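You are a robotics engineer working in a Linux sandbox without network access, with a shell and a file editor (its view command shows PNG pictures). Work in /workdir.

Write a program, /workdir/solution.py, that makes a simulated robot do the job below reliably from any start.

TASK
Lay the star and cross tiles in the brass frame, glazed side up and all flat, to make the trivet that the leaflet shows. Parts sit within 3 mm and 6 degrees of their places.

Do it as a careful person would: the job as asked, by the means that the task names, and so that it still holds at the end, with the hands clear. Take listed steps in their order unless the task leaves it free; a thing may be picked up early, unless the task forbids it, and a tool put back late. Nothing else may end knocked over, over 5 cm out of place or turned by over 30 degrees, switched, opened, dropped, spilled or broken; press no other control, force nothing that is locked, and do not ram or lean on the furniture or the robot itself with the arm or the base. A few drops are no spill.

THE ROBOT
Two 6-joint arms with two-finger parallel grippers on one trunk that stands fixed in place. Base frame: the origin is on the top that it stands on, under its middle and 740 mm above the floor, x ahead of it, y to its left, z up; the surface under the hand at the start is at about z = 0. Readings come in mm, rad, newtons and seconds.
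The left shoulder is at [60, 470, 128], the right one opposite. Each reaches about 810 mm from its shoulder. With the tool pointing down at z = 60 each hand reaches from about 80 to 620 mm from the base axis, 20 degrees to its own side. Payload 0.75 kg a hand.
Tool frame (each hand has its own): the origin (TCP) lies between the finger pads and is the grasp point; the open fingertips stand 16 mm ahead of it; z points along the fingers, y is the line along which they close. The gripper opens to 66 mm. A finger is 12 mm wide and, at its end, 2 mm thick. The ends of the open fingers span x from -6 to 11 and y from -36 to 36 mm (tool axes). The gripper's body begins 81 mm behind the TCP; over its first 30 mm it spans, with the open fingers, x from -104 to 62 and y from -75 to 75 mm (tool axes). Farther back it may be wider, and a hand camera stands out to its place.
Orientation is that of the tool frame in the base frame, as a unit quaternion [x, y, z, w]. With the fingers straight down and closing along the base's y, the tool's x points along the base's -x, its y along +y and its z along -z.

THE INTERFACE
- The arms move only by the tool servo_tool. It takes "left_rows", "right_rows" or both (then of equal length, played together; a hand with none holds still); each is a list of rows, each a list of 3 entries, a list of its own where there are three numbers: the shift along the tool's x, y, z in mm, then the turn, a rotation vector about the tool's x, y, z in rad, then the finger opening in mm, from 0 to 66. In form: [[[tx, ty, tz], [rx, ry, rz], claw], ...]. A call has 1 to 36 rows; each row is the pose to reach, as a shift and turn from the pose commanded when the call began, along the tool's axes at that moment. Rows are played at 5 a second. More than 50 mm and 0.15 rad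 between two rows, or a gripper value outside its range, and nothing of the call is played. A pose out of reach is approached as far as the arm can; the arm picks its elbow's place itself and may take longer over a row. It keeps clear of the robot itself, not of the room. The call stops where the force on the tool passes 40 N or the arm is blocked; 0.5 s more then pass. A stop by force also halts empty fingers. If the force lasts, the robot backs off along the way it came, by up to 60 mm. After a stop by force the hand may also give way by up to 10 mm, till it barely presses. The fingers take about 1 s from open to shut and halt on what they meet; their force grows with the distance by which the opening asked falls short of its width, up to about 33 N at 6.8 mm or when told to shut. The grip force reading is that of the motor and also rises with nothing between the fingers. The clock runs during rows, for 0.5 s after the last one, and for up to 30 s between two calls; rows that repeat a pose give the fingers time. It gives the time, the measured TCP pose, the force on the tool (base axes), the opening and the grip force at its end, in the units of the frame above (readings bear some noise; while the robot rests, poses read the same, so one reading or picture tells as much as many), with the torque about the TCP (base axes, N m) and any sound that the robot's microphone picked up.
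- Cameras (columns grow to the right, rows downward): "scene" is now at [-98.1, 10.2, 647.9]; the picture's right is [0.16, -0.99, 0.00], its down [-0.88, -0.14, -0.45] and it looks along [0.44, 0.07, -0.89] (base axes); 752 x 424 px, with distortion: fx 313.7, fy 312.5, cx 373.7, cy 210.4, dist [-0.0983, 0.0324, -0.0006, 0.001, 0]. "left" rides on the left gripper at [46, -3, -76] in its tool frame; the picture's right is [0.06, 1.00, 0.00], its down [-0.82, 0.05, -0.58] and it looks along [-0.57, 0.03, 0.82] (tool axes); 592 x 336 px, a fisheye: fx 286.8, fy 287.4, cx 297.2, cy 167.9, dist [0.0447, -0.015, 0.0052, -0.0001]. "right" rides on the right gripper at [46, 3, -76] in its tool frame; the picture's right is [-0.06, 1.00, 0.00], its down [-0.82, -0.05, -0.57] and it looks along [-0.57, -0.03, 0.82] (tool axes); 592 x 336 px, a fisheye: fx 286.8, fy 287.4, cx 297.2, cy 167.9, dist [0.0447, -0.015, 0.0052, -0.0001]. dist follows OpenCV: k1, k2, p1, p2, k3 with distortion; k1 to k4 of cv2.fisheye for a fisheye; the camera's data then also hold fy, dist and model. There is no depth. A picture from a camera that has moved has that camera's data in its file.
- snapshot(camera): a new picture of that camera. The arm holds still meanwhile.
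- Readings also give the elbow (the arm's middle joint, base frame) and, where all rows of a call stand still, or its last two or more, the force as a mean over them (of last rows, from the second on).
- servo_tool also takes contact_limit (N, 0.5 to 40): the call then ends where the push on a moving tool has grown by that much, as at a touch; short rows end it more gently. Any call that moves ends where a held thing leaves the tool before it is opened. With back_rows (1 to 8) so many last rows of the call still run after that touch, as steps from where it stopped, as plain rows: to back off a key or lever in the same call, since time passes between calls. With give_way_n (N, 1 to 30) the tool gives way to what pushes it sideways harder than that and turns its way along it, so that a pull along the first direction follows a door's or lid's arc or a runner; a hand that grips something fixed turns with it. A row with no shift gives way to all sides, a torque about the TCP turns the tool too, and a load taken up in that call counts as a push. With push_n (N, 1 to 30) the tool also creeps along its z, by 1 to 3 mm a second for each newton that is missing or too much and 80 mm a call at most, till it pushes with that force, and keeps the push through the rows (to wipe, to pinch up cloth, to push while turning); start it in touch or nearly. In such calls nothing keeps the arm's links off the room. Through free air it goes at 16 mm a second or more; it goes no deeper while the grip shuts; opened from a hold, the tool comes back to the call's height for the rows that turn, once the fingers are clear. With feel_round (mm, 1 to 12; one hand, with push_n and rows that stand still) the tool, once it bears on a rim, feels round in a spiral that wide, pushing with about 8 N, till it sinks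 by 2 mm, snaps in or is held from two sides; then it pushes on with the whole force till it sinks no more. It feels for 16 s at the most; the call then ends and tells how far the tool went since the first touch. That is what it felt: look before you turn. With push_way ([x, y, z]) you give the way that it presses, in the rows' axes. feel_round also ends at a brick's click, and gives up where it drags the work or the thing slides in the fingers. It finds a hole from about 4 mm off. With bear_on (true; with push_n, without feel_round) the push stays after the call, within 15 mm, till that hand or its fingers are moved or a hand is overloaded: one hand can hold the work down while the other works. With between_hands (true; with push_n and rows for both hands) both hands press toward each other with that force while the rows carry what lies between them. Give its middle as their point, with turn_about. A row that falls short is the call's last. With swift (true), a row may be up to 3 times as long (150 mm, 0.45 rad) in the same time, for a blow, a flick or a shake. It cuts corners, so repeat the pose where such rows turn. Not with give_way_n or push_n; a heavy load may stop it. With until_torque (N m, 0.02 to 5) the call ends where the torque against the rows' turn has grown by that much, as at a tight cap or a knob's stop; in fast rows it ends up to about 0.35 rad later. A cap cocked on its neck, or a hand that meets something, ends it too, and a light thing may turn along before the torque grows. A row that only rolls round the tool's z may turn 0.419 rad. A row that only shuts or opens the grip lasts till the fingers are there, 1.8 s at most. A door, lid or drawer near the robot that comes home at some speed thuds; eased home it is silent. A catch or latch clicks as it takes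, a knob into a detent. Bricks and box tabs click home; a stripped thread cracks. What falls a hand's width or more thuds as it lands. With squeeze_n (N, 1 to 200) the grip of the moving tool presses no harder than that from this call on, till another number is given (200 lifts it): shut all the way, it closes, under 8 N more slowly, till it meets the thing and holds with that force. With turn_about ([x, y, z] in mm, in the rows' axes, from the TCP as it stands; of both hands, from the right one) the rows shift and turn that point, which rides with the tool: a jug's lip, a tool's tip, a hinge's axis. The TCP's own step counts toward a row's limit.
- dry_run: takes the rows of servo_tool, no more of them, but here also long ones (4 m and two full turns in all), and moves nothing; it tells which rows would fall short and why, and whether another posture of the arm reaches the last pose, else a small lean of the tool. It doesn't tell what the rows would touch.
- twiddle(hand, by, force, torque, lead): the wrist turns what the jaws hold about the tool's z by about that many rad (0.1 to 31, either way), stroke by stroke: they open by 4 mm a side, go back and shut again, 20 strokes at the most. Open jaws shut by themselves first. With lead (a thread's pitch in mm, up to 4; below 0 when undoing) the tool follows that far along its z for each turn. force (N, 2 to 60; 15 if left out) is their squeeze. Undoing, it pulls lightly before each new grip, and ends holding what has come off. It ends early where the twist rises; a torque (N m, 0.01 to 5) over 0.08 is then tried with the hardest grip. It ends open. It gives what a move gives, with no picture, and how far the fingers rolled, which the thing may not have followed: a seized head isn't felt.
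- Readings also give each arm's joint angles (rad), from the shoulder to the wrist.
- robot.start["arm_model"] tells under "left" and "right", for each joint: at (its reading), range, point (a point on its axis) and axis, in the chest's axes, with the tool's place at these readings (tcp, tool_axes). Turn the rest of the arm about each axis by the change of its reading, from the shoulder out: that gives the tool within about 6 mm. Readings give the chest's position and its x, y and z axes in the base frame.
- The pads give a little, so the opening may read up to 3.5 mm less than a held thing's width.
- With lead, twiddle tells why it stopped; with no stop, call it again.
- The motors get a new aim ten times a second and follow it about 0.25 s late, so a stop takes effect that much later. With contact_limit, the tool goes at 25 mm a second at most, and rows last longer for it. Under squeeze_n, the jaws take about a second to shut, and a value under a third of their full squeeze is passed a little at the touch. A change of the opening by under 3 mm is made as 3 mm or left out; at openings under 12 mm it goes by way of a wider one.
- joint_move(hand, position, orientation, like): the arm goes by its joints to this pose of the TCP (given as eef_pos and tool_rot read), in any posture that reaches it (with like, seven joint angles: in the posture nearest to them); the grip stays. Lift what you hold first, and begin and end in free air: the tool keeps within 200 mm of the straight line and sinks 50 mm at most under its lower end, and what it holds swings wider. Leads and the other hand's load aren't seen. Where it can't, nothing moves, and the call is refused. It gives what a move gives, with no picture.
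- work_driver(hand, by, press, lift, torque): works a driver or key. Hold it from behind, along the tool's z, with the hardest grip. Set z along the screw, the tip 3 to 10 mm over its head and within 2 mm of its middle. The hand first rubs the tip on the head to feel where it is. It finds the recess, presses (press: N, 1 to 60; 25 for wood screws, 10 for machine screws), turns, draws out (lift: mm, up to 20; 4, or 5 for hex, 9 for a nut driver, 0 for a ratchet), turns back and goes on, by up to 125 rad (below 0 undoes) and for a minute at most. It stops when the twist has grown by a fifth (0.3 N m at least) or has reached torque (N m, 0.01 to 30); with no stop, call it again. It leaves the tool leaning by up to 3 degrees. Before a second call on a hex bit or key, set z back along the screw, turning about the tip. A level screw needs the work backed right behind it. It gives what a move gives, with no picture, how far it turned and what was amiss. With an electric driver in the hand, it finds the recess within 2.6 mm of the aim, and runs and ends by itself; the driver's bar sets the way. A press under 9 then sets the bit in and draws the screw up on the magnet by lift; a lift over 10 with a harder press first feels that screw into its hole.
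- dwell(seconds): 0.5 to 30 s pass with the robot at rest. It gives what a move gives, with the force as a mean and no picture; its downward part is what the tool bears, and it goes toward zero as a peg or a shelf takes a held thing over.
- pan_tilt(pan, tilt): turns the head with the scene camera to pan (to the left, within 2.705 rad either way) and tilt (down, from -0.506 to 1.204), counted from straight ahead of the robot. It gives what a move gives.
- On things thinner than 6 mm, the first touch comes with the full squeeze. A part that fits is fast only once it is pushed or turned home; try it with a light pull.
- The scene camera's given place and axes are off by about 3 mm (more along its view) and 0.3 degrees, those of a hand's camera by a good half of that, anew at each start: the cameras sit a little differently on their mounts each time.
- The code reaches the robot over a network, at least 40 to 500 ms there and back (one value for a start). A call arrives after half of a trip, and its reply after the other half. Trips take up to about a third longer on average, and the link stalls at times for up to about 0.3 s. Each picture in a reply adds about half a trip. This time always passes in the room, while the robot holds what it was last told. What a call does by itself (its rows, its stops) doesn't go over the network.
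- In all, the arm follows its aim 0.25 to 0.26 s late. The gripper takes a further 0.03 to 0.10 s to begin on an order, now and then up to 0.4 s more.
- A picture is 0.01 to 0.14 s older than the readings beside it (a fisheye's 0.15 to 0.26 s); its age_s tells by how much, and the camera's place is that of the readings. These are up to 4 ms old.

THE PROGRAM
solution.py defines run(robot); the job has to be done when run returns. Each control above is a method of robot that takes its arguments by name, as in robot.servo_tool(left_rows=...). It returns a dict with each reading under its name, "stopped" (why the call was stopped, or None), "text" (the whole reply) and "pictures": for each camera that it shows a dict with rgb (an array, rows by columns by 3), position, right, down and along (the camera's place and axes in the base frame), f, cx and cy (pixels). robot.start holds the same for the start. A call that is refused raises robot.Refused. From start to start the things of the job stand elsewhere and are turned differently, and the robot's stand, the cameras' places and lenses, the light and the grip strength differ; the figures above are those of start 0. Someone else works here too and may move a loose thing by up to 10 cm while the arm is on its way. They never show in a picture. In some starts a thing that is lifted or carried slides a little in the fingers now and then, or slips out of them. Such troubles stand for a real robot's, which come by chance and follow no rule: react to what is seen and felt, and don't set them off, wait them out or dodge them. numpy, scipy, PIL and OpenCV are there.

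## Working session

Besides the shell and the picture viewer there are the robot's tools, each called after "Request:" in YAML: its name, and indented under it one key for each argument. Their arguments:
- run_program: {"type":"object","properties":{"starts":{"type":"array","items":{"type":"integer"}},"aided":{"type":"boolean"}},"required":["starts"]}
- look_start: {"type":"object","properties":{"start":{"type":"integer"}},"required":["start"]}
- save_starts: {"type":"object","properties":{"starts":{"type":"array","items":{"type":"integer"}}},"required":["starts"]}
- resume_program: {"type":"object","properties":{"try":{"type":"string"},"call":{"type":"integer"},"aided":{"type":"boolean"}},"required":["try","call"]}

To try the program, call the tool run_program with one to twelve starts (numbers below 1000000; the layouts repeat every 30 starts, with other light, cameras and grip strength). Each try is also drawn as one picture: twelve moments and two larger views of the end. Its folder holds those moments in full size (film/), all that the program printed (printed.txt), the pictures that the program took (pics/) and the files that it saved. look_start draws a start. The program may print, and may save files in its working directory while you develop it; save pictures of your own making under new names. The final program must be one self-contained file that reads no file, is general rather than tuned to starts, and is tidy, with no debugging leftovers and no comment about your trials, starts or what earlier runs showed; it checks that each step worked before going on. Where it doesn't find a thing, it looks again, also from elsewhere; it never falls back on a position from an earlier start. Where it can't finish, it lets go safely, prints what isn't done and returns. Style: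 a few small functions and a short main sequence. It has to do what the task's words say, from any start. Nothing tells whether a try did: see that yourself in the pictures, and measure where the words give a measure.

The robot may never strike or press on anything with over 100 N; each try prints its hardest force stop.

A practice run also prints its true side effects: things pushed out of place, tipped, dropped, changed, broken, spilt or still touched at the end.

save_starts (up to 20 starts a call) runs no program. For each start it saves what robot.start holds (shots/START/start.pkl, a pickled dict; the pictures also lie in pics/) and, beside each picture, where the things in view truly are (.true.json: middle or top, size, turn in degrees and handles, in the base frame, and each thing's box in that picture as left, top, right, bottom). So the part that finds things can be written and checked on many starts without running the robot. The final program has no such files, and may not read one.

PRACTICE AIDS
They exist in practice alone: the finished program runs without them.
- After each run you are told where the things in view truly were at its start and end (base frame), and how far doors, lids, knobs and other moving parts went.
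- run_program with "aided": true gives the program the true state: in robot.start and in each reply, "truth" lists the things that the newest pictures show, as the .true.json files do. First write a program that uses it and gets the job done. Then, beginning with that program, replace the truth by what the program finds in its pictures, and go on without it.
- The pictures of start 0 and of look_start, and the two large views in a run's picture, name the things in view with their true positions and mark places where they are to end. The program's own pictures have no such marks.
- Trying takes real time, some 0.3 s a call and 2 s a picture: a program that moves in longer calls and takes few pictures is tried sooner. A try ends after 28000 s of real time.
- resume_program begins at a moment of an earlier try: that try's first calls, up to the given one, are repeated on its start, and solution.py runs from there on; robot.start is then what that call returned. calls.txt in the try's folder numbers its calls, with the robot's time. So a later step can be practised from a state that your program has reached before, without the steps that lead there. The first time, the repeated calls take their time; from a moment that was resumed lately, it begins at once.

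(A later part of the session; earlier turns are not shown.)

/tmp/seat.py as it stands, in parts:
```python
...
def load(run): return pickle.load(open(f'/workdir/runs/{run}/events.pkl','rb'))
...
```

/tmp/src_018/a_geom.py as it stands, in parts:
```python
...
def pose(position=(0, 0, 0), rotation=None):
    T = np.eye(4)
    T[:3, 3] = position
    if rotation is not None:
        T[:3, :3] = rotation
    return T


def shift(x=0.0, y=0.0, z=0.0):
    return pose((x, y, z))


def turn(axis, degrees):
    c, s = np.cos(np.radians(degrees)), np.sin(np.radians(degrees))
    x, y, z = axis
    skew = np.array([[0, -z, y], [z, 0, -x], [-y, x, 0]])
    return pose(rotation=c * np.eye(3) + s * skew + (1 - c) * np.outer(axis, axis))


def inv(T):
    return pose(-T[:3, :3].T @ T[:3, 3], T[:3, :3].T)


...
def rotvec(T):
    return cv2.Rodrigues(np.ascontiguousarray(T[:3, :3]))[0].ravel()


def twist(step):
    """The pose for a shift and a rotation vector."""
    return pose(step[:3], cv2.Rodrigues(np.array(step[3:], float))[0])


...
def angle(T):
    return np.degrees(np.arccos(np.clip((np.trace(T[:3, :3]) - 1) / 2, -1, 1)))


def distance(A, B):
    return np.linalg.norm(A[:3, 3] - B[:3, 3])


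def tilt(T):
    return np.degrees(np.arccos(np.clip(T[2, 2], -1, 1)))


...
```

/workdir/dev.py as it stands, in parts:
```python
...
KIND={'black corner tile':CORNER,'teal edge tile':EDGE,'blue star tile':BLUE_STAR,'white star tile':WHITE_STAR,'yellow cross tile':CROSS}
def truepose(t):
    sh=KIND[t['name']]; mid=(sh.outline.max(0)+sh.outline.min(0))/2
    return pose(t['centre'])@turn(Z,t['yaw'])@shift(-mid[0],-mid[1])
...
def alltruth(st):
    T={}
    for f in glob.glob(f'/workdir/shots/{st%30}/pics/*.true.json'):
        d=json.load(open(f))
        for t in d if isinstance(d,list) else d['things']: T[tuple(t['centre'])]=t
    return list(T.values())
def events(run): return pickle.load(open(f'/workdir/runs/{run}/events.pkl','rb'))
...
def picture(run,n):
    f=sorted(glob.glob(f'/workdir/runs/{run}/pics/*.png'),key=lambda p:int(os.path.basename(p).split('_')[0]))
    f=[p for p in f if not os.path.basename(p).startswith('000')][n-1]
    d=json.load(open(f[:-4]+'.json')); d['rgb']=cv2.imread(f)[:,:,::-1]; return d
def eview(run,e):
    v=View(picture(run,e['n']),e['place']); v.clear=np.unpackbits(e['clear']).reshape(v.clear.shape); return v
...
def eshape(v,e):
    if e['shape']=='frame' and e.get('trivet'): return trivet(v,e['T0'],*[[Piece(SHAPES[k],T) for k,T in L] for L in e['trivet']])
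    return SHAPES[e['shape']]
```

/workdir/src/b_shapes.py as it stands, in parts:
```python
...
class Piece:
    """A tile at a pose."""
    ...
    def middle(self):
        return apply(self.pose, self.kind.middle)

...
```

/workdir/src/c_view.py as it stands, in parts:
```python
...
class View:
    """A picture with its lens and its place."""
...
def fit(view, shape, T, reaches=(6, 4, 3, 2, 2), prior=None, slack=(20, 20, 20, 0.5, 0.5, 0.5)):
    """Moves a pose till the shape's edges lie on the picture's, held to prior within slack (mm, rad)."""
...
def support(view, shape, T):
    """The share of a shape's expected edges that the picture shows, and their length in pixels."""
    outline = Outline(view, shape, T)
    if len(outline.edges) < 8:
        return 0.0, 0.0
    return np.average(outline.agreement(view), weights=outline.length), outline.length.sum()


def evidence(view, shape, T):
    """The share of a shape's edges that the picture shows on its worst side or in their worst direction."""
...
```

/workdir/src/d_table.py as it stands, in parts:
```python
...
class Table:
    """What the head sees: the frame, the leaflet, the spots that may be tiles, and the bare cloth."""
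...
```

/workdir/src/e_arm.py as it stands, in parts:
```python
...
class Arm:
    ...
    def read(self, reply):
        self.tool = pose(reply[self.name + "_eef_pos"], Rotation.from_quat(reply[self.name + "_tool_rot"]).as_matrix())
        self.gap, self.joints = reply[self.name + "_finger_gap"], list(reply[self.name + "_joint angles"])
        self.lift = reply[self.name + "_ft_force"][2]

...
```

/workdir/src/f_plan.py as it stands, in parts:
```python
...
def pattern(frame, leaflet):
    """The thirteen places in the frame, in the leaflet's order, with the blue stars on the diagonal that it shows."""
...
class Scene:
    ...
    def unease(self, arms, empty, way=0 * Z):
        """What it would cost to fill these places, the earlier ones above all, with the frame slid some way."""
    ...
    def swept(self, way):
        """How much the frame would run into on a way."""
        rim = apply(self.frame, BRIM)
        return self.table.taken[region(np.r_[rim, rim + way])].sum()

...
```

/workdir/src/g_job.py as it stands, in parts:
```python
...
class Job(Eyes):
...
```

```bash
cd /workdir && for p in 111 196 357; do echo "== $p"; grep -n " p$p " runs/026_start27/trace.txt | head -1 | cut -d: -f1 | while read n; do sed -n "$((n-10)),$((n+4))p" runs/026_start27/trace.txt | cut -c1-190; done; done
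```

```text
== 111
 890 c304 p109   grip 66.0 gap 65.8 force 0.0
 893 c305 p109   glide r 52 to [497.6 -84.2  75. ] err [-0.  -0.3 -2. ] [-0.3  0.   0.2] F [ 0.3  0.7 -2.4]
 895 c306 p109   glide r 5 to [501.1 -81.2  75. ] err [-1.   0.4 -1.1] [ 0.2  0.3 -0.2] F [-4.9 -5.  -0.2]
 898 c307 p109   grip 66.0 gap 66.0 force 0.0
 905 c308 p109   glide r 480 to [ 296.6 -470.   274. ] err [-2.6  1.8 -2.8] [0.  0.6 0.2] F [ 0.5  0.5 -2.2]
 906 c310 p110 SURVEY frame [566. -30.   9.] h-7.0 t0.0 leaflet [355.1  25.1   0. ] h-177.9 t0.0 loose 13 2.9s
 906 c310 p110   TRUE [('brass', [576, -31], -7), ('brown', [553, -306], 82), ('red f', [555, 235], 90)]
 906 c310 p110 DRAW left [-32.   31.6   0. ]
 916 c311 p110   glide l 523 to [507.6  36.8  60. ] err [ 0.7  0.4 -0.9] [ 0.  -0.1  0.3] F [-4.3  3.5  0.3]
 919 c312 p110   grip 0 gap 0.0 force 23.9
 919 c313 p111   reloc frame share 0.21 len 1710 moved [ 9.7 -7.1  6.4] [-4.9 -7.1 -2.8] 1.2s
 919 c313 p111   reloc frame share 0.21 len 1710 moved [ 9.7 -7.1  6.4] [-4.9 -7.1 -2.8] 3.7s
 919 c313 p111 SETBACK the frame isn't where it was
 927 c314 p111   glide l 17 to [503.   40.8  75. ] err [-0.8  0.2 -2. ] [0.1 0.1 0.3] F [ 5.8 -3.8 -2.3]
 929 c315 p111   glide l 8 to [508.4  35.6  75. ] err [-1.4 -0.3 -1. ] [ 0.2  0.2 -0.3] F [-4.9  4.3 -0.6]
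== 196
1420 c517 p194   glide l 4 to [429.9  59.7  75. ] err [-0.1  1.1 -2.6] [ 0.4  0.2 -0.1] F [-4.1  3.8 -0.4]
1423 c518 p194   grip 66.0 gap 65.5 force 0.1
1425 c519 p194   glide r 0 to [ 293.8 -469.7  269.5] err [-0.7 -1.1  5.4] [-0.1 -0.7 -0.2] F [-0.5 -1.1  0. ]
1426 c520 p194   grip 66.0 gap 66.0 force 0.1
1433 c521 p194   glide l 473 to [296.6 470.  274. ] err [-2.4 -0.2 -4.3] [ 0.1  0.8 -0.1] F [ 0.3 -0.2 -2.1]
1434 c523 p195 SURVEY frame [484.   0.   9.] h-3.0 t0.0 leaflet [355.2  25.    0. ] h-177.9 t0.0 loose 12 2.4s
1434 c523 p195   TRUE [('brass', [487, -2], -5), ('brown', [553, -306], 82), ('red f', [555, 235], 90)]
1434 c523 p195 DRAW left [-15.3  17.    0. ]
1443 c524 p195   glide l 478 to [443.   58.3  68.2] err [ 1.   0.1 -0.7] [-0.2 -0.1  0. ] F [-4.1  2.7 -0.3]
1446 c525 p195   grip 0 gap 0.0 force 26.0
1446 c526 p196   reloc frame share 0.34 len 1748 moved [ 4.4  1.  -7.8] [ 0.9 -5.3 -2.7] 0.9s
1446 c526 p196   reloc frame share 0.18 len 911 moved [-28.5  11.6  -0.5] [ 3.3 -6.5 -2.6] 2.7s
1446 c526 p196 SETBACK the frame isn't where it was
1452 c527 p196   glide l 8 to [443.9  57.3  75. ] err [0.2 0.3 0.1] [ 0.2  0.  -0. ] F [-0.1  0.  -2.2]
1455 c528 p196   grip 66.0 gap 66.0 force 0.1
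== 357
2435 c956 p356   reloc corner face share 0.91 len 262 moved [-3.2 -0.4 -0. ] [0.  0.  4.6] 0.2s
2435 c956 p356   reloc corner face share 0.91 len 261 moved [-3.3 -0.5 -0.5] [0.3 0.4 4.6] 0.1s
2435 c956 p356   seat 3 True [1.5 3.7 0. ] [ 0.  -0.1  3. ]
2435 c956 p356   reloc edge face share 0.32 len 328 moved [-3.   0.5 -0.1] [-0. -0. -2.] 0.2s
2435 c956 p356   reloc edge face share 0.35 len 311 moved [-3.1  0.6 -0.9] [-0.4  0.5 -1.8] 0.1s
2435 c956 p356   seat 7 False [-0.  -0.3  0. ] [0. 0. 0.]
2435 c956 p356 CHECK 0
2439 c957 p356   glide r 18 to [538.7 -24.6  75. ] err [-0.2  0.2 -6.3] [-0.2  0.3  0.2] F [ 7.2  6.1 -0.2]
2446 c958 p356   glide r 537 to [ 296.6 -470.   274. ] err [-2.6 -0.4 -3.6] [0.  0.7 0. ] F [ 0.6  0.1 -1.4]
2452 c959 p356   glide l 494 to [506.4  68.6  64.9] err [-0.5 -0.8 -2.8] [-0.   0.5  0.2] F [-3.7  3.1  0.7]
2452 c960 p357   reloc frame share 0.32 len 1911 moved [ 3.1  2.  -6.1] [ 5.5 -1.1 -1.8] 0.8s
2452 c960 p357   reloc frame share 0.17 len 995 moved [-30.8   2.6  -3.1] [-4.9 -3.8 -3.2] 2.7s
2452 c960 p357 SETBACK the frame isn't where it was
2459 c961 p357   glide l 13 to [505.9  67.8  75. ] err [-2.1  1.  -5.5] [0.3 0.5 0.1] F [ 1.  -0.8 -2.1]
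2460 c962 p357   grip 66.0 gap 65.8 force 0.0
```

```bash
cd /workdir && export OMP_NUM_THREADS=1 OPENBLAS_NUM_THREADS=1 && cat > /tmp/f1.py <<'E'
exec(open('/workdir/dev.py').read())
bad=[]
for run in ('026_start27','026_start57','026_start12','026_start42'):
    E=[e for e in events(run) if e['kind']=='reloc' and e['shape']=='frame']
    for a,b in zip(E,E[1:]):
        if a['n']==b['n'] and b['share']<0.45: bad.append((run,a))
print(len(bad),[(r[-2:],e['n']) for r,e in bad])
rng=np.random.default_rng(0)
for run,e in bad:
    v=eview(run,e); sh=eshape(v,e); T0=e['T0']; t=time.time()
    best=functools.partial(merit,v,sh)
    res=[]
    for k in range(120):
        d=rng.normal(size=6)*(8,8,6,.07,.07,.05)
        T=pose(T0[:3,3]+d[:3],twist(d)[:3,:3]@T0[:3,:3])
        T=fit(v,sh,T,(12,8,5,3,2),slack=(8,8,8,.1,.1,.1))
        res.append((best(T),T))
    res.sort(key=lambda r:-r[0]); T=res[0][1]
    n=sum(distance(T,r[1])<2 and angle(inv(T)@r[1])<1 for r in res)
    print(run[-2:],e['n'],'%.2f %.2f'%(support(v,sh,T)[0],evidence(v,sh,T)),'hits',n,T[:3,3]-T0[:3,3],np.degrees(rotvec(T@inv(T0))),'T0',T0[:3,3],'%.1fs'%(time.time()-t))
E
python3 /tmp/f1.py
```

```text
22 [('27', 72), ('27', 97), ('27', 111), ('27', 130), ('27', 196), ('27', 216), ('27', 357), ('27', 359), ('27', 361), ('57', 75), ('57', 103), ('57', 118), ('57', 121), ('57', 138), ('57', 190), ('57', 191), ('57', 202), ('57', 203), ('57', 204), ('57', 206), ('57', 327), ('57', 344)]
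27 72 0.62 0.00 hits 1 [-7.3   4.72 -3.95] [ 3.12 -2.1  -3.7 ] T0 [616.39 -36.07  15.23] 0.3s
27 97 0.54 0.01 hits 2 [-1.51 -0.01  0.71] [-0.62  0.24 -0.97] T0 [583.52 -28.19   2.33] 0.5s
27 111 0.72 0.48 hits 1 [ 6.31 -5.78 -5.27] [ 3.97 -3.02 -4.34] T0 [566. -30.   9.] 1.6s
27 130 0.44 0.23 hits 7 [-0.09  0.29  0.07] [ 0.74 -0.38  0.85] T0 [542.87 -15.02   3.36] 0.5s
27 196 0.67 0.53 hits 3 [ 1.79 -1.   -8.12] [ 3.38 -2.81 -5.56] T0 [484.   0.   9.] 1.3s
27 216 0.50 0.29 hits 3 [-1.2  -0.84 -0.19] [-0.01 -0.05 -0.15] T0 [482.62  -4.16   1.88] 1.2s
27 357 0.49 0.15 hits 2 [ 2.16  1.03 -7.16] [ 3.65 -2.05 -4.22] T0 [480.   0.   9.] 1.4s
27 359 0.40 0.19 hits 1 [ 7.5  11.05  0.03] [1.85 1.69 0.51] T0 [482.   0.   9.] 1.1s
27 361 0.64 0.40 hits 1 [  1.36   0.19 -10.5 ] [ 4.63 -2.92 -5.52] T0 [482.   0.   9.] 1.7s
57 75 0.58 0.32 hits 1 [  0.38 -10.25  -6.5 ] [ 3.83 -2.26 -5.29] T0 [606. -38.   9.] 2.1s
57 103 0.61 0.00 hits 1 [-2.53  2.55 -0.  ] [-1.2   0.89 -0.95] T0 [579.68 -31.05   2.41] 0.3s
57 118 0.70 0.41 hits 1 [ 1.16 -9.06 -4.3 ] [ 4.36 -3.8  -3.58] T0 [556. -38.   9.] 1.8s
57 121 0.71 0.63 hits 8 [ 4.53 -6.94 -5.78] [ 4.07 -3.12 -3.56] T0 [556. -38.   9.] 2.6s
57 138 0.61 0.00 hits 1 [-1.37  6.84 -2.74] [-0.74 -2.01 -2.36] T0 [531.59 -29.94   3.36] 0.2s
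57 190 0.49 0.38 hits 1 [ 0.29 -0.61  0.04] [0.07 0.06 0.21] T0 [516.1    7.62  10.75] 1.0s
57 191 0.38 0.21 hits 2 [-5.99 -4.98 -1.42] [-0.29 -1.44 -0.28] T0 [516.4    7.02  10.78] 0.8s
57 202 0.47 0.38 hits 1 [ 0.37 -0.22  0.32] [-0.08  0.07 -0.07] T0 [510.35   1.02  10.67] 1.0s
57 203 0.43 0.35 hits 1 [-5.5  -4.14 -2.28] [ 1.39 -0.31 -0.48] T0 [510.72   0.82  10.97] 0.9s
57 204 0.41 0.32 hits 1 [-7.05 -9.58  0.41] [ 0.49 -0.04 -0.6 ] T0 [505.39  -5.27  11.2 ] 0.8s
57 206 0.59 0.50 hits 2 [ 1.09 -4.99 -8.11] [ 3.45 -2.49 -6.83] T0 [496. -10.   9.] 1.6s
57 327 0.44 0.19 hits 1 [-7.89 -4.56 -2.83] [-1.17  3.56  1.2 ] T0 [471.49  22.21  12.46] 1.4s
57 344 0.51 0.39 hits 6 [ 3.95 -1.91 -0.4 ] [ 0.71 -0.43 -2.17] T0 [456.   4.   9.] 1.8s
```

```bash
cd /workdir && for s in 27 12; do echo "=== $s"; grep -E "DRAW|SLIDE|push|TRUE|SETBACK" runs/026_start$s/trace.txt | awk '/TRUE/{split($0,a,"brown"); s=a[1]; sub(/.*brass/,"",s); if(s!=last) print "   TRUE",s; last=s; next} {print}' | sed -E 's/^ *([0-9]+) c[0-9]+ p[0-9]+/\1/' | cut -c1-110 | head -75; done
```

```text
=== 27
   TRUE ', [645, -21], -19), ('
288   push [-0. -0. -3.] moved [ 0.4 -0.2 -3.6] F [0.7 0.4 1. ]
289   push [-0. -0. -3.] moved [-0.2  0.1 -2.6] F [0.6 0.2 2.7]
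291   push [-0. -0. -3.] moved [ 0.5  0.  -3.2] F [-0.3  0.1  6. ]
292   push [-0. -0. -3.] moved [ 0.   0.  -0.3] F [-2.1  0.2 16.9]
361   push [-0. -0. -3.] moved [ 0.3  0.1 -3.1] F [ 1.2 -0.3  1.7]
363   push [-0. -0. -3.] moved [-0.6  0.1 -3.4] F [-0.2  0.9  1.9]
364   push [-0. -0. -3.] moved [ 0.7  0.2 -2.1] F [ 0.  -0.4  4.8]
366   push [-0. -0. -3.] moved [ 0.5 -0.1 -0.6] F [-1.9 -0.4 11.1]
435   push [-0. -0. -3.] moved [ 0.3  0.  -3.2] F [-0.1  0.5  1.3]
436   push [-0. -0. -3.] moved [ 0.3  0.2 -2.8] F [0.1 0.1 2. ]
438   push [-0. -0. -3.] moved [-0.2 -0.1 -2.2] F [-0.4 -0.2  6.8]
439   push [-0. -0. -3.] moved [-0.3  0.1 -1.2] F [-2.9 -1.9 18. ]
486 SLIDE [-160.   15.    0.] unease 1239 -> 202 ['[643.3 -25.3   4. ] h-22.3 t5.4', '[646.3 -15.2  15.8] h-20
486 DRAW right [-35.4 -27.8   0. ]
564   push [-0. -0. -8.] moved [ 2.2  1.9 -0.2] F [ 1.6 -0.2  8.5]
566   push [-11.8  -9.3   0. ] moved [-9.5 -7.2  0.2] F [7.2 5.9 8. ]
571   push [-11.8  -9.3   0. ] moved [-9.5 -7.3  0.7] F [16.7 12.3  5.3]
575   push [-11.8  -9.3   0. ] moved [-10.9  -7.3   1.6] F [17.1 12.3  4. ]
579   push [-11.8  -9.3   0. ] moved [-11.5  -8.9   1.9] F [14.4 12.6  5.8]
582   push [-11.8  -9.3   0. ] moved [-11.5  -8.5   2.2] F [15.5 12.8  5.5]
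585   push [-11.8  -9.3   0. ] moved [-13.  -10.    3.8] F [ 6.5  5.1 10.4]
588   push [-10.3  -8.1   0. ] moved [-14.1 -15.2 -12.6] F [0.  0.  0.1]
588 SETBACK the frame isn't where it was
   TRUE ', [617, -43], -14), ('
633 SLIDE [-140.   30.    0.] unease 1173 -> 368 ['[614.8 -46.3   4.3] h-17.9 t5.4', '[619.1 -36.4  15. ] h-15
633 DRAW left [-32.9  30.7   0. ]
722   push [-0. -0. -8.] moved [ 2.  -1.5 -0. ] F [0.5 0.3 9. ]
724   push [-11.   10.2   0. ] moved [-9.5  8.1  0.4] F [ 6.8 -6.5  8.4]
731   push [-11.   10.2   0. ] moved [-8.7  7.4  0.3] F [ 15.6 -13.1   4.5]
737   push [-11.   10.2   0. ] moved [-11.2   9.7   2. ] F [ 15.3 -13.2   4.7]
742   push [-11.   10.2   0. ] moved [-6.5 12.6  1.5] F [ 15.4 -13.5   5.9]
748   push [-11.   10.2   0. ] moved [-12.5   8.1   2.1] F [ 15.9 -12.8   4.8]
751   push [-11.   10.2   0. ] moved [-11.9  10.5   4.3] F [ 5.6 -4.7 10.1]
757   push [-8.8  8.2  0. ] moved [-13.6   8.4  -6.3] F [-2.8  0.7 10.2]
757 SETBACK the frame isn't where it was
   TRUE ', [593, -18], -8), ('
804 SLIDE [-120.   30.    0.] unease 964 -> 177 ['[593.  -19.5   4.9] h-12.0 t5.2', '[595.  -10.8  15. ] h-9.9
804 DRAW right [-34.  -29.5   0. ]
862   push [-0. -0. -8.] moved [ 1.3  1.1 -0.4] F [4.6 5.  5.9]
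865   push [-11.3  -9.8   0. ] moved [-9.9 -8.2  0. ] F [6.9 6.  3.7]
870   push [-11.3  -9.8   0. ] moved [-11.5  -9.6   0.2] F [10.8  9.1  2.8]
874   push [-11.3  -9.8   0. ] moved [-8.2 -6.2  2.4] F [15.5 13.2  1.7]
878   push [-11.3  -9.8   0. ] moved [-10.3  -8.9   3.3] F [14.9 12.6  1.1]
883   push [-11.3  -9.8   0. ] moved [-13.2 -11.6   4.3] F [6.5 5.5 7.7]
887   push [11.3  9.8 -0. ] moved [ 5.6  5.  -0.1] F [-4.9 -4.7  4.6]
   TRUE ', [576, -31], -7), ('
906 DRAW left [-32.   31.6   0. ]
919 SETBACK the frame isn't where it was
970 SLIDE [-100.   15.    0.] unease 729 -> 352 ['[575.7 -33.    4.6] h-11.1 t5.1', '[577.5 -24.3  14.9] h-8.8
970 DRAW left [-32.   31.6   0. ]
1035   push [-0. -0. -8.] moved [ 2.  -2.1  0.3] F [-2.8  1.6  8.3]
1038   push [-10.7  10.5   0. ] moved [-7.6  7.  -0. ] F [ 5.9 -6.6  9.4]
1043   push [-10.7  10.5   0. ] moved [-9.9  9.9  0.1] F [ 7.6 -7.6  8.4]
1048   push [-10.7  10.5   0. ] moved [-8.7  8.9  1.6] F [ 14.7 -14.7   5.8]
1051   push [-10.7  10.5   0. ] moved [-9.7  9.9  2. ] F [ 14.5 -13.8   5.8]
1054   push [-10.7  10.5   0. ] moved [-9.9  9.1  2.2] F [ 13.9 -14.4   6. ]
1057   push [-10.7  10.5   0. ] moved [-12.   10.6   4.4] F [ 6.7 -5.6 13. ]
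1060   push [-7.8  7.7  0. ] moved [-11.7   9.4  -2.9] F [-2.1  0.9 13.2]
1060 SETBACK the frame isn't where it was
   TRUE ', [551, -6], -5), ('
1211   push [-0. -0. -4.] moved [1.  0.8 0.2] F [6.7 7.5 1.7]
1213   push [-2.   0.3 -0.1] moved [-0.1 -0.2  0. ] F [7.4 6.3 1.3]
1215   push [-2.   0.3 -0.1] moved [-1.1 -0.9 -0.3] F [9.4 6.5 2.3]
1217   push [-2.  -0.4 -0.1] moved [-1.5 -1.5 -0.1] F [7.3 6.9 0.7]
1219   push [-2.  -0.4 -0. ] moved [-1.8 -0.4  0.3] F [8.3 7.7 1.7]
1221   push [-1.8 -0.8 -0.1] moved [-2.  -0.9 -0.7] F [7.5 7.1 0.8]
1223   push [0. 2. 0.] moved [-2.7  1.8  0.5] F [-1.3 -1.5 -1.5]
1225   push [0.  2.  0.1] moved [1.5 3.  9.1] F [-4.5 -5.3 -0.7]
1246 SLIDE [-80.  15.   0.] unease 572 -> 144 ['[553.3  -6.1   5.3] h-8.7 t4.8', '[554.6  -1.1  12.4] h-7.0 t2
1246 DRAW right [-32.4 -31.3   0. ]
1305   push [-0. -0. -8.] moved [1.1 1.1 0. ] F [ 1.8 -0.3 13.5]
1307   push [-10.8 -10.4   0. ] moved [-8.9 -7.1  0.1] F [ 8.2  6.4 11.2]
1312   push [-10.8 -10.4   0. ] moved [-7.4 -6.   1.7] F [16.  14.5  7.2]
1318   push [-10.8 -10.4   0. ] moved [-9.2 -9.1  1.2] F [16.  15.3  7.6]
=== 12
   TRUE ', [537, -32], -83), ('
184 SLIDE [-60.  15.   0.] unease 520 -> 161 ['[537.4 -35.4  10.9] h6.4 t1.5', '[538.2 -28.5  10.5] h5.6 t1.1'
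184 DRAW left [-30.8  32.8   0. ]
236   push [-0. -0. -8.] moved [ 1.5 -1.5 -0.6] F [-2.   2.1  7.9]
238   push [-10.3  10.9   0. ] moved [-6.8  7.5  0.1] F [ 7.1 -7.   8.7]
244   push [-10.3  10.9   0. ] moved [-9.4 10.   0.2] F [ 6.8 -6.1  8.8]
248   push [-10.3  10.9   0. ] moved [-7.4  7.6  1.1] F [ 13.9 -15.3   4. ]
252   push [-10.3  10.9   0. ] moved [-9.7 11.   2. ] F [ 13.2 -15.    6.1]
256   push [-10.3  10.9   0. ] moved [-7.9  9.7  3. ] F [ 14.1 -14.5   6.7]
260   push [-10.3  10.9   0. ] moved [-9.  10.8  1. ] F [ 14.3 -14.4   7.1]
264   push [-6.2  6.6  0. ] moved [-6.  10.8  3. ] F [ 6.6 -4.1 12.8]
268   push [ 10.3 -10.9  -0. ] moved [ 3.6 -3.9 -0.2] F [-7.3  9.2 18. ]
   TRUE ', [506, -1], -88), ('
289 DRAW right [-21.5 -23.    0. ]
316   push [-0. -0. -8.] moved [ 0.6  0.7 -0.1] F [-0.9 -2.9 14.6]
319   push [-10.3 -11.    0. ] moved [-6.3 -5.6  0.1] F [ 8.   7.5 10.2]
325   push [-10.3 -11.    0. ] moved [-10.4  -9.9   0.1] F [7.1 6.8 9.6]
330   push [-10.3 -11.    0. ] moved [-7.9 -6.6  1. ] F [15.1 15.   6.9]
335   push [-10.3 -11.    0. ] moved [ -9.  -10.2   1. ] F [14.4 15.6  6.3]
339   push [-10.3 -11.    0. ] moved [ -9.2 -10.8   1.4] F [15.6 15.9  7.2]
343   push [10.3 11.  -0. ] moved [ 0.7  1.9 -2.8] F [-4.3 -3.1 11.8]
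   TRUE ', [486, -22], -88), ('
364 DRAW left [-11.2  12.7   0. ]
400   push [-0. -0. -8.] moved [ 0.3 -0.5 -0. ] F [-3.5  5.4 16.2]
402   push [-9.9 11.3  0. ] moved [-3.6  4.1  0.2] F [ 7.7 -8.9 14.3]
406   push [-9.9 11.3  0. ] moved [-9.4 11.1  0.3] F [ 7.6 -8.9 13.5]
410   push [-9.9 11.3  0. ] moved [-7.7  8.5  0.3] F [ 15.3 -16.   10. ]
414   push [-9.9 11.3  0. ] moved [-8.5 10.1  0.8] F [ 14.5 -16.3   9.1]
417   push [-4.5  5.1  0. ] moved [-4.   4.9  1.1] F [ 13.9 -16.7  10.5]
421   push [  9.9 -11.3  -0. ] moved [ 0.6 -0.9 -2.5] F [-4.   6.5 15.7]
   TRUE ', [474, -9], -89), ('
442 DRAW right [-4.4 -4.9  0. ]
469   push [-0. -0. -8.] moved [ 1.4  1.8 -0.7] F [-2.  -3.5 14.8]
470   push [-5.7 -6.4  0. ] moved [-1.7 -1.3  0.1] F [5.8 4.7 8. ]
474   push [-5.9 -6.6  0. ] moved [-6.2 -6.1  0. ] F [6.8 7.1 9.9]
478   push [-5.8 -6.5  0. ] moved [-6.1 -6.2  0. ] F [6.3 5.9 9.8]
481   push [-5.7 -6.4  0. ] moved [-5.3 -5.5  0.1] F [7.2 7.1 9. ]
485   push [-5.8 -6.5  0. ] moved [-2.9 -3.5  0.8] F [13.7 14.3  6.1]
488   push [-4.9 -5.5  0. ] moved [-3.3 -5.6  2.3] F [12.5 13.6  5.6]
492   push [10.  11.2 -0. ] moved [ 0.4  2.4 -3.2] F [-4.4 -5.2 11.6]
   TRUE ', [470, -13], -89), ('
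1063   push [-0. -0. -3.] moved [-1.   0.1 -3.2] F [0.  0.4 1.4]
1065   push [-0. -0. -3.] moved [ 0.9  0.4 -3.1] F [0.4 0.1 1.6]
1067   push [-0. -0. -3.] moved [ 1.  -0.2 -0.3] F [-1.7  0.4  6.3]
1069   push [-0. -0. -3.] moved [ 1.3 -0.2 -0.2] F [-2.6  0.1 10.8]
1109 SETBACK the left arm didn't get there: stopped in row 12 (left hand): the held thing left the tool; the c
1308 SETBACK the hand doesn't come to rest where it should
1434   push [-0. -0. -3.] moved [ 0.6  0.  -2.8] F [ 0.8 -0.7  2.1]
1435   push [-0. -0. -3.] moved [-0.9  0.  -2.8] F [ 0.6 -0.4  0.7]
1437   push [-0. -0. -3.] moved [ 0.5 -0.  -1.7] F [-2.5 -0.4  7.5]
1439   push [-0. -0. -3.] moved [ 0.3 -0.  -0.2] F [-3.1  0.2 14.8]
1628   push [-0. -0. -3.] moved [ 0.3  0.3 -3.9] F [-0.5 -0.8  1. ]
1630   push [-0. -0. -3.] moved [ 0.4 -0.2 -2. ] F [-0.1  0.1  1.4]
1632   push [-0. -0. -3.] moved [-0.7  0.2 -3.1] F [-0.6  0.6  5.2]
1634   push [-0. -0. -3.] moved [ 0.1  0.  -0.2] F [-2.9  0.2 13.4]
1818 SETBACK the hand doesn't come to rest where it should
1895   push [-0. -0. -4.] moved [ 0.9 -0.9 -0.2] F [-3.3  2.9  5.9]
1898   push [-0.6  1.9 -0. ] moved [ 0.  -0.3 -0.1] F [ 2.8 -3.4  9.2]
1900   push [-0.6  1.9 -0. ] moved [-0.3  0.2  0. ] F [ 7.1 -7.5  8.3]
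1902   push [-0.5  1.9 -0. ] moved [-0.9  1.1  0.1] F [ 5.8 -5.   8. ]
1905   push [0.1 2.  0. ] moved [-1.3  1.3  0.1] F [ 6.2 -6.9  8.6]
1907   push [1.8 0.9 0. ] moved [-0.2  0.4  0. ] F [ 5.1 -6.5  8.3]
1910   push [2.  0.4 0.1] moved [-0.   0.1 -0.1] F [-0.7 -0.6  5.5]
1912   push [2.  0.1 0.1] moved [ 0.4  0.8 -0. ] F [-5.9  4.9  4.9]
2033 SETBACK there is no way to take the blue star tile
2062 SETBACK there is no way to take the blue star tile
2091 SETBACK there is no way to take the blue star tile
2121 SETBACK there is no way to take the blue star tile
2152 SETBACK there is no way to take the blue star tile
2183 SETBACK there is no way to take the blue star tile
2218 SETBACK there is no way to take the blue star tile
2248 SETBACK there is no way to take the blue star tile
2278 SETBACK there is no way to take the blue star tile
2308 SETBACK there is no way to take the blue star tile
2338 SETBACK there is no way to take the blue star tile
```

```bash
cd /workdir && cat /tmp/r7.py /tmp/r8.py /tmp/r10.py; cat src/d_table.py
```

```text
exec(open('/workdir/dev.py').read())
class R: pass
np.set_printoptions(precision=0)
for st in (12,27):
    r=R(); r.start=pickle.load(open(f'shots/{st}/start.pkl','rb'))
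    j=Job(r); j.table=Table(View(picture(f'018_start{st}',1))); j.frame=shift(8)@j.table.frame; j.places=pattern(j.frame,j.table.leaflet)
    j.loose=[Piece(KIND[x['name']],truepose(x)) for x in alltruth(st) if x['name'] in KIND]
    plan=j.plan(j.arms,j.places[:4]); print([round(p[0]) for p in plan],j.cramped(j.arms,plan))
    t=time.time(); way=j.best_slide(j.arms,j.places); print(st,way,time.time()-t)
    print(*[' '.join('%2d'%c if c<99 else ' -' for c in [j.effort(a,p,way) for p in j.places])+' |' for a in j.arms])
    goal=j.frame[:3,3]+way
    for k in range(10):
        arm,way=j.next_draw(j.arms,goal)
        if arm is None: break
        spot = max(np.c_[square(38), (2, 2, 2, 2)], key=lambda spot: way @ j.frame[:3, :3] @ spot)
        a, tool = j.viewpoint([arm], apply(j.frame, spot), 0, then=way+25*unit(way))
        print('  ',arm.name,way,j.swept(way),a and (tip(tool),round(180-tilt(tool)),[round(j.room(arm,t)) for t in (tool,backed(tool,60),above(tool,32),pose(way+25*unit(way))@tool)]))
        j.frame=pose(way)@j.frame
    print([(p.kind.name[:4],len(list(j.grips(j.arms,p,False))),len(list(j.grips(j.arms,p))),sum(j.viewpoint(j.arms,p.middle(),70,*s)[0] is not None for s in SIDES)) for p in j.loose])
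exec(open('/workdir/dev.py').read())
class R: pass
np.set_printoptions(precision=0)
def grips_for(piece, rough): return flat_grips(piece, range(-40, 41, 8))
for st,heads in ((12,(7,)),(27,(-19,-5))):
    r=R(); r.start=pickle.load(open(f'shots/{st}/start.pkl','rb'))
    j=Job(r); j.table=Table(View(picture(f'018_start{st}',1))); j.frame=j.table.frame; j.places=pattern(j.frame,j.table.leaflet)
    j.loose=[Piece(KIND[x['name']],truepose(x)) for x in alltruth(st) if x['name'] in KIND]
    for h in heads:
      for y in ((-30,) if st==12 else (-20,10)):
        for x in (470,485,500,515,537):
            j.frame=shift(x,y,9)@turn(Z,h)
            print(st,h,x,y,*[' '.join('%2d'%c if c<99 else ' -' for c in [j.effort(a,p) for p in j.places])+' |' for a in j.arms],round(j.unease(j.arms,j.places)))
print([p.pose[:2,3].round().tolist() for p in j.places])
exec(open('/workdir/dev.py').read())
class R: pass
np.set_printoptions(precision=2)
r=R(); r.start=pickle.load(open(f'shots/27/start.pkl','rb'))
j=Job(r); j.table=Table(View(picture('026_start27',1))); j.places=pattern(j.table.frame,j.table.leaflet)
E=[e for e in events('026_start27') if e['kind']=='reloc' and e['shape']=='frame' and e['n']==211]
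F=E[-1]['T']; print(untwist(F),j.table.leaflet[:2,3],heading(j.table.leaflet))
a=j.arms[0]
for F in (F,shift(*F[:2,3],9)@turn(Z,-5)):
  for tool,w,c in grips_for(j.places[0],False):
    T=F@j.places[0].pose@tool
    ts=(T,above(T,25),cruising(backed(T,25)))
    if a.reaches(T): print('%4.0f %4.0f'%(180-tilt(T),np.degrees(np.arctan2(-T[1,2],-T[0,2]))),round(c),a.angles(T),[int(a.reaches(t,SPARE)) for t in ts],[round(j.room(a,t)) for t in ts])
  print()


# ---------------------------------------------------------------- the table from the head

CELL = 2.0                      # mm of the table for each pixel of its map
GRID = np.dstack(np.meshgrid(np.arange(-20, 780, CELL), np.arange(-620, 620, CELL), indexing="ij"))
FEET = (0, 0, 70), (60, 470, 120), (60, -470, 120)      # what the robot stands on or hides: x, y, radius


def disc(radius):
    return cv2.getStructuringElement(cv2.MORPH_ELLIPSE, (2 * round(radius / CELL) + 1,) * 2)


def largest(mask):
    _, labels, stats, _ = cv2.connectedComponentsWithStats(mask)
    return labels == 1 + stats[1:, cv2.CC_STAT_AREA].argmax()


def solid(mask, radius):
    """The parts of a mask in which a disc has room."""
    mask = cv2.morphologyEx(mask.astype(np.uint8), cv2.MORPH_OPEN, disc(radius))
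    if not mask.any():
        raise Setback("the table and the leaflet aren't to be seen")
    return mask


def cells(points):
    return np.clip(np.round((points[..., :2] - GRID[0, 0]) / CELL), 0, np.array(GRID.shape[:2]) - 1).astype(np.int32)


def region(points, margin=0):
    """The part of the map that these points span, with a margin round it or, below 0, within it."""
    inside = cv2.fillConvexPoly(np.zeros(GRID.shape[:2], np.uint8), cv2.convexHull(cells(points)[:, ::-1]), 1)
    return (cv2.dilate if margin > 0 else cv2.erode)(inside, disc(abs(margin))) > 0


def shadow(view, corners):
    """The part of the map that a thing with these corners hides."""
    eye = view.place[:3, 3]
    return region(eye + (corners - eye) * eye[2] / (eye[2] - corners[:, 2:]), 8)


def plan_view(view, height):
    pixels = view.project(np.dstack([GRID, np.full(GRID.shape[:2], height)]))
    return view.colours(pixels), view.sees(pixels)


def find_frame(view):
    """The pose of the square ring of brass."""
    rgb, seen = plan_view(view, 18)
    brass = np.clip((rgb[..., :2].min(2) - rgb[..., 2]) / (rgb[..., 1] + 20), 0, 0.5) * seen
    ticks, best = np.arange(-130, 131, CELL), (-np.inf, None)
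    for yaw in range(-45, 45, 2):
        out = np.abs(np.dstack(np.meshgrid(ticks, ticks, indexing="ij")) @ turn(Z, yaw)[:2, :2]).max(2)
        ring, beside = np.abs(out - 73) < 5, np.abs(np.abs(out - 73) - 14) < 3
        scores = cv2.filter2D(brass, -1, ring / ring.sum() - beside / beside.sum())
        if scores.max() > best[0]:
            best = scores.max(), shift(*GRID.reshape(-1, 2)[scores.argmax()], FLOOR) @ turn(Z, yaw)
    if best[0] < 0.1:
        raise Setback("the frame isn't to be seen")
    return best[1]


def find_leaflet(grey, frame):
    """The middle of the sheet's foot, with x pointing into the easel, which faces the frame."""
    points, columns = GRID[grey], np.flatnonzero(grey.any(0))
    edge = GRID[grey.argmax(0)[columns], columns]
    edge = edge[edge[:, 0] < np.percentile(edge[:, 0], 25) + 50]
    slope, offset = siegelslopes(edge[:, 0], edge[:, 1])
    near = shift(x=offset) @ turn(Z, -np.degrees(np.arctan(slope)))
    points = apply(inv(near), np.c_[points, np.zeros(len(points))])
    near = near @ shift(y=points[points[:, 0] < 60, 1].mean())
    return near if frame[0, 3] < offset else near @ shift(x=EASEL[:, 0].max()) @ turn(Z, 180)


def oddness(rgb):
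    """How little each place looks like anything that goes on in a line from it, as cloths and rims do."""
    rgb = cv2.GaussianBlur(np.sqrt(rgb + 10), (0, 0), 1)
    size, least = rgb.shape[1::-1], np.full(rgb.shape[:2], np.inf, np.float32)
    for way in np.radians(np.arange(0, 360, 3)):
        total = np.zeros_like(least)
        for far in np.arange(16, 100, 12) / CELL:
            moved = cv2.warpAffine(rgb, np.array([[1, 0, far * np.cos(way)], [0, 1, far * np.sin(way)]]), size,
                                   borderMode=cv2.BORDER_REPLICATE)
            total += np.minimum(cv2.transform(cv2.absdiff(moved, rgb), np.ones((1, 3))), 6)
        least = np.minimum(least, total / 7)
    return least


class Table:
    """What the head sees: the frame, the leaflet, the spots that may be tiles, and the bare cloth."""

    def __init__(self, view):
        rgb, seen = plan_view(view, 0)
        smooth = cv2.GaussianBlur(rgb, (0, 0), 1.5) + 10
        green = largest(solid(seen & (smooth[..., 1] > 1.14 * smooth[..., 0]), 4))
        red, lit, blue = np.moveaxis(smooth / np.median(smooth[green], 0), 2, 0)
        cloth = GRID[solid(seen & (np.abs(red / lit - 1) < 0.12), 25) > 0]
        grey = largest(solid(region(cloth) & (red > 1.15 * lit) & (blue > 0.77 * red) & (blue > 0.45), 4))
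        self.frame = find_frame(view)
        self.leaflet = find_leaflet(region(GRID[grey]), self.frame)
        easel, rim = apply(self.leaflet, EASEL), apply(self.frame, BRIM)
        room, hidden = region(cloth, -12), shadow(view, easel)
        feet = np.min([np.linalg.norm(GRID - (x, y), axis=2) - radius for x, y, radius in FEET], 0)
        odd = oddness(plan_view(view, 13)[0]) * (room & ~hidden & (feet > 0))
        plain = (np.abs(red / lit - 1) < 0.15) & (odd < 1.5)
        self.bare = cv2.distanceTransform((room & plain & ~hidden & (feet > 55)).astype(np.uint8), cv2.DIST_L2, 5) * CELL
        self.taken = ~(room & (plain | hidden | shadow(view, rim))) | region(easel, 10)    # where the frame can't slide
        self.shown = np.clip(odd - 1.2, 0, 1.5)
        self.odd = self.shown.copy()            # what no known thing accounts for
        self.odd[hidden & ~self.taken] = 0.1
        self.odd[region(rim, 8)] = 0.2

    def room_at(self, points):
        """How far the bare cloth reaches round these points."""
        return self.bare[tuple(cells(points).T)]

    def trace(self, piece):
        """How much shows where a tile should be."""
        return self.shown[region(piece.slices()[0], 8)].sum()

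    def explain(self, piece):
        """Takes a known tile off the map of odd places, where it may show a little off."""
        self.odd[region(piece.slices()[0], 8)] = 0
        self.odd[region(piece.slices()[0], 18)] *= 0.5

    def next_spot(self, blanks):
        """The oddest spot, where each look in vain counts against those round it."""
        blobs = cv2.GaussianBlur(self.odd, (0, 0), 9 / CELL) + cv2.GaussianBlur(self.odd, (0, 0), 18 / CELL)
        for blank in blanks:
            blobs *= 1 - 0.65 * np.exp(-(np.linalg.norm(GRID - blank[:2], axis=2) / 32) ** 4)
        return np.r_[GRID.reshape(-1, 2)[blobs.argmax()], 13]
```

```bash
cd /workdir && export OMP_NUM_THREADS=1 OPENBLAS_NUM_THREADS=1 && cat > /tmp/r11.py <<'E'
exec(open('/workdir/dev.py').read())
class R: pass
np.set_printoptions(precision=0)
for st,heads in ((12,(1,)),(27,(-5,))):
    r=R(); r.start=pickle.load(open(f'shots/{st}/start.pkl','rb'))
    j=Job(r); j.table=Table(View(picture(f'018_start{st}',1))); j.frame=j.table.frame; j.places=pattern(j.frame,j.table.leaflet)
    j.loose=[Piece(KIND[x['name']],truepose(x)) for x in alltruth(st) if x['name'] in KIND]
    print(st,[(p.kind.name[:4],p.middle()[:2].round().astype(int).tolist(),round(tilt(p.pose))) for p in j.loose])
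    F0=j.frame
    for h in heads:
      print('   y:',*['%4d'%y for y in range(-50,51,10)])
      for x in range(440,531,10):
        row=[]
        for y in range(-50,51,10):
            j.frame=shift(x,y,9)@turn(Z,h); u=j.unease(j.arms,j.places); j.frame=F0
            row.append('%4d'%u if j.swept(np.array([x,y,9.])-F0[:3,3])<200 else '%3d*'%u)
        print(x,' ',*row)
E
time python3 /tmp/r11.py
```

```text
12 [('corn', [465, -413], 0), ('edge', [441, -326], 0), ('blue', [612, -419], 0), ('corn', [419, 147], 0), ('edge', [630, 246], 0), ('whit', [608, -303], 0), ('corn', [523, -252], 0), ('edge', [437, -167], 0), ('blue', [678, 120], 0), ('corn', [586, 118], 0), ('edge', [435, 380], 0), ('whit', [616, 386], 0), ('cros', [609, -206], 0)]
   y:  -50  -40  -30  -20  -10    0   10   20   30   40   50
440   426* 269* 253* 259* 268* 270* 493* 436* 461* 528* 563*
450   435* 280* 267* 257* 264*  494 504* 440* 523* 529* 564*
460    451  221  278  274  277  503  518 511* 527* 538* 568*
470    225  235  183  169  222  287  297 312* 334* 331* 768*
480    370  179  177  166  257  289  248 313* 264* 535* 561*
490    383  189  241  260  307  310  307 451* 520* 534* 554*
500    388  454  261  279  283  315  520 525* 466* 485* 555*
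510    455  466  307  297  486  507  534 537* 494* 490* 577*
520    490  498  322  524  519  521  560 546* 508* 520* 582*
530    502  514  718  550  558  544  565 570* 581* 534* 600*
27 [('corn', [446, -232], 0), ('edge', [506, -306], 0), ('blue', [644, -444], 0), ('corn', [543, 179], 0), ('edge', [423, 264], 0), ('whit', [433, -411], 0), ('corn', [429, -303], 0), ('edge', [495, -165], 0), ('blue', [633, 138], 0), ('corn', [416, 188], 0), ('edge', [619, 239], 0), ('whit', [607, 332], 0), ('cros', [674, -342], 0)]
   y:  -50  -40  -30  -20  -10    0   10   20   30   40   50
440   437* 425* 417* 414* 184* 183* 251* 251* 471* 405* 411*
450   437* 429* 431* 420* 196* 190* 196* 261* 474* 480* 483*
460   352*  351  149  145  132  126  132 196* 420* 437* 493*
470    361  341  342  148  149  129  139 158* 226* 492* 507*
480    363  359  348  351  351  151  210 218* 232* 290* 297*
490    377  375  371  354  367  229  228 226* 244* 288* 308*
500    403  386  375  445  444  234 247* 248* 250* 477* 511*
510    408  408  455  458  451  266  252 263* 470* 489* 515*
520    480  483  489  465  482  274  292 477* 477* 500* 546*
530    533  539  496  502  493  314  329 500* 492* 522* 556*
real	1m58.691s
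user	1m59.389s
sys	0m0.517s
```

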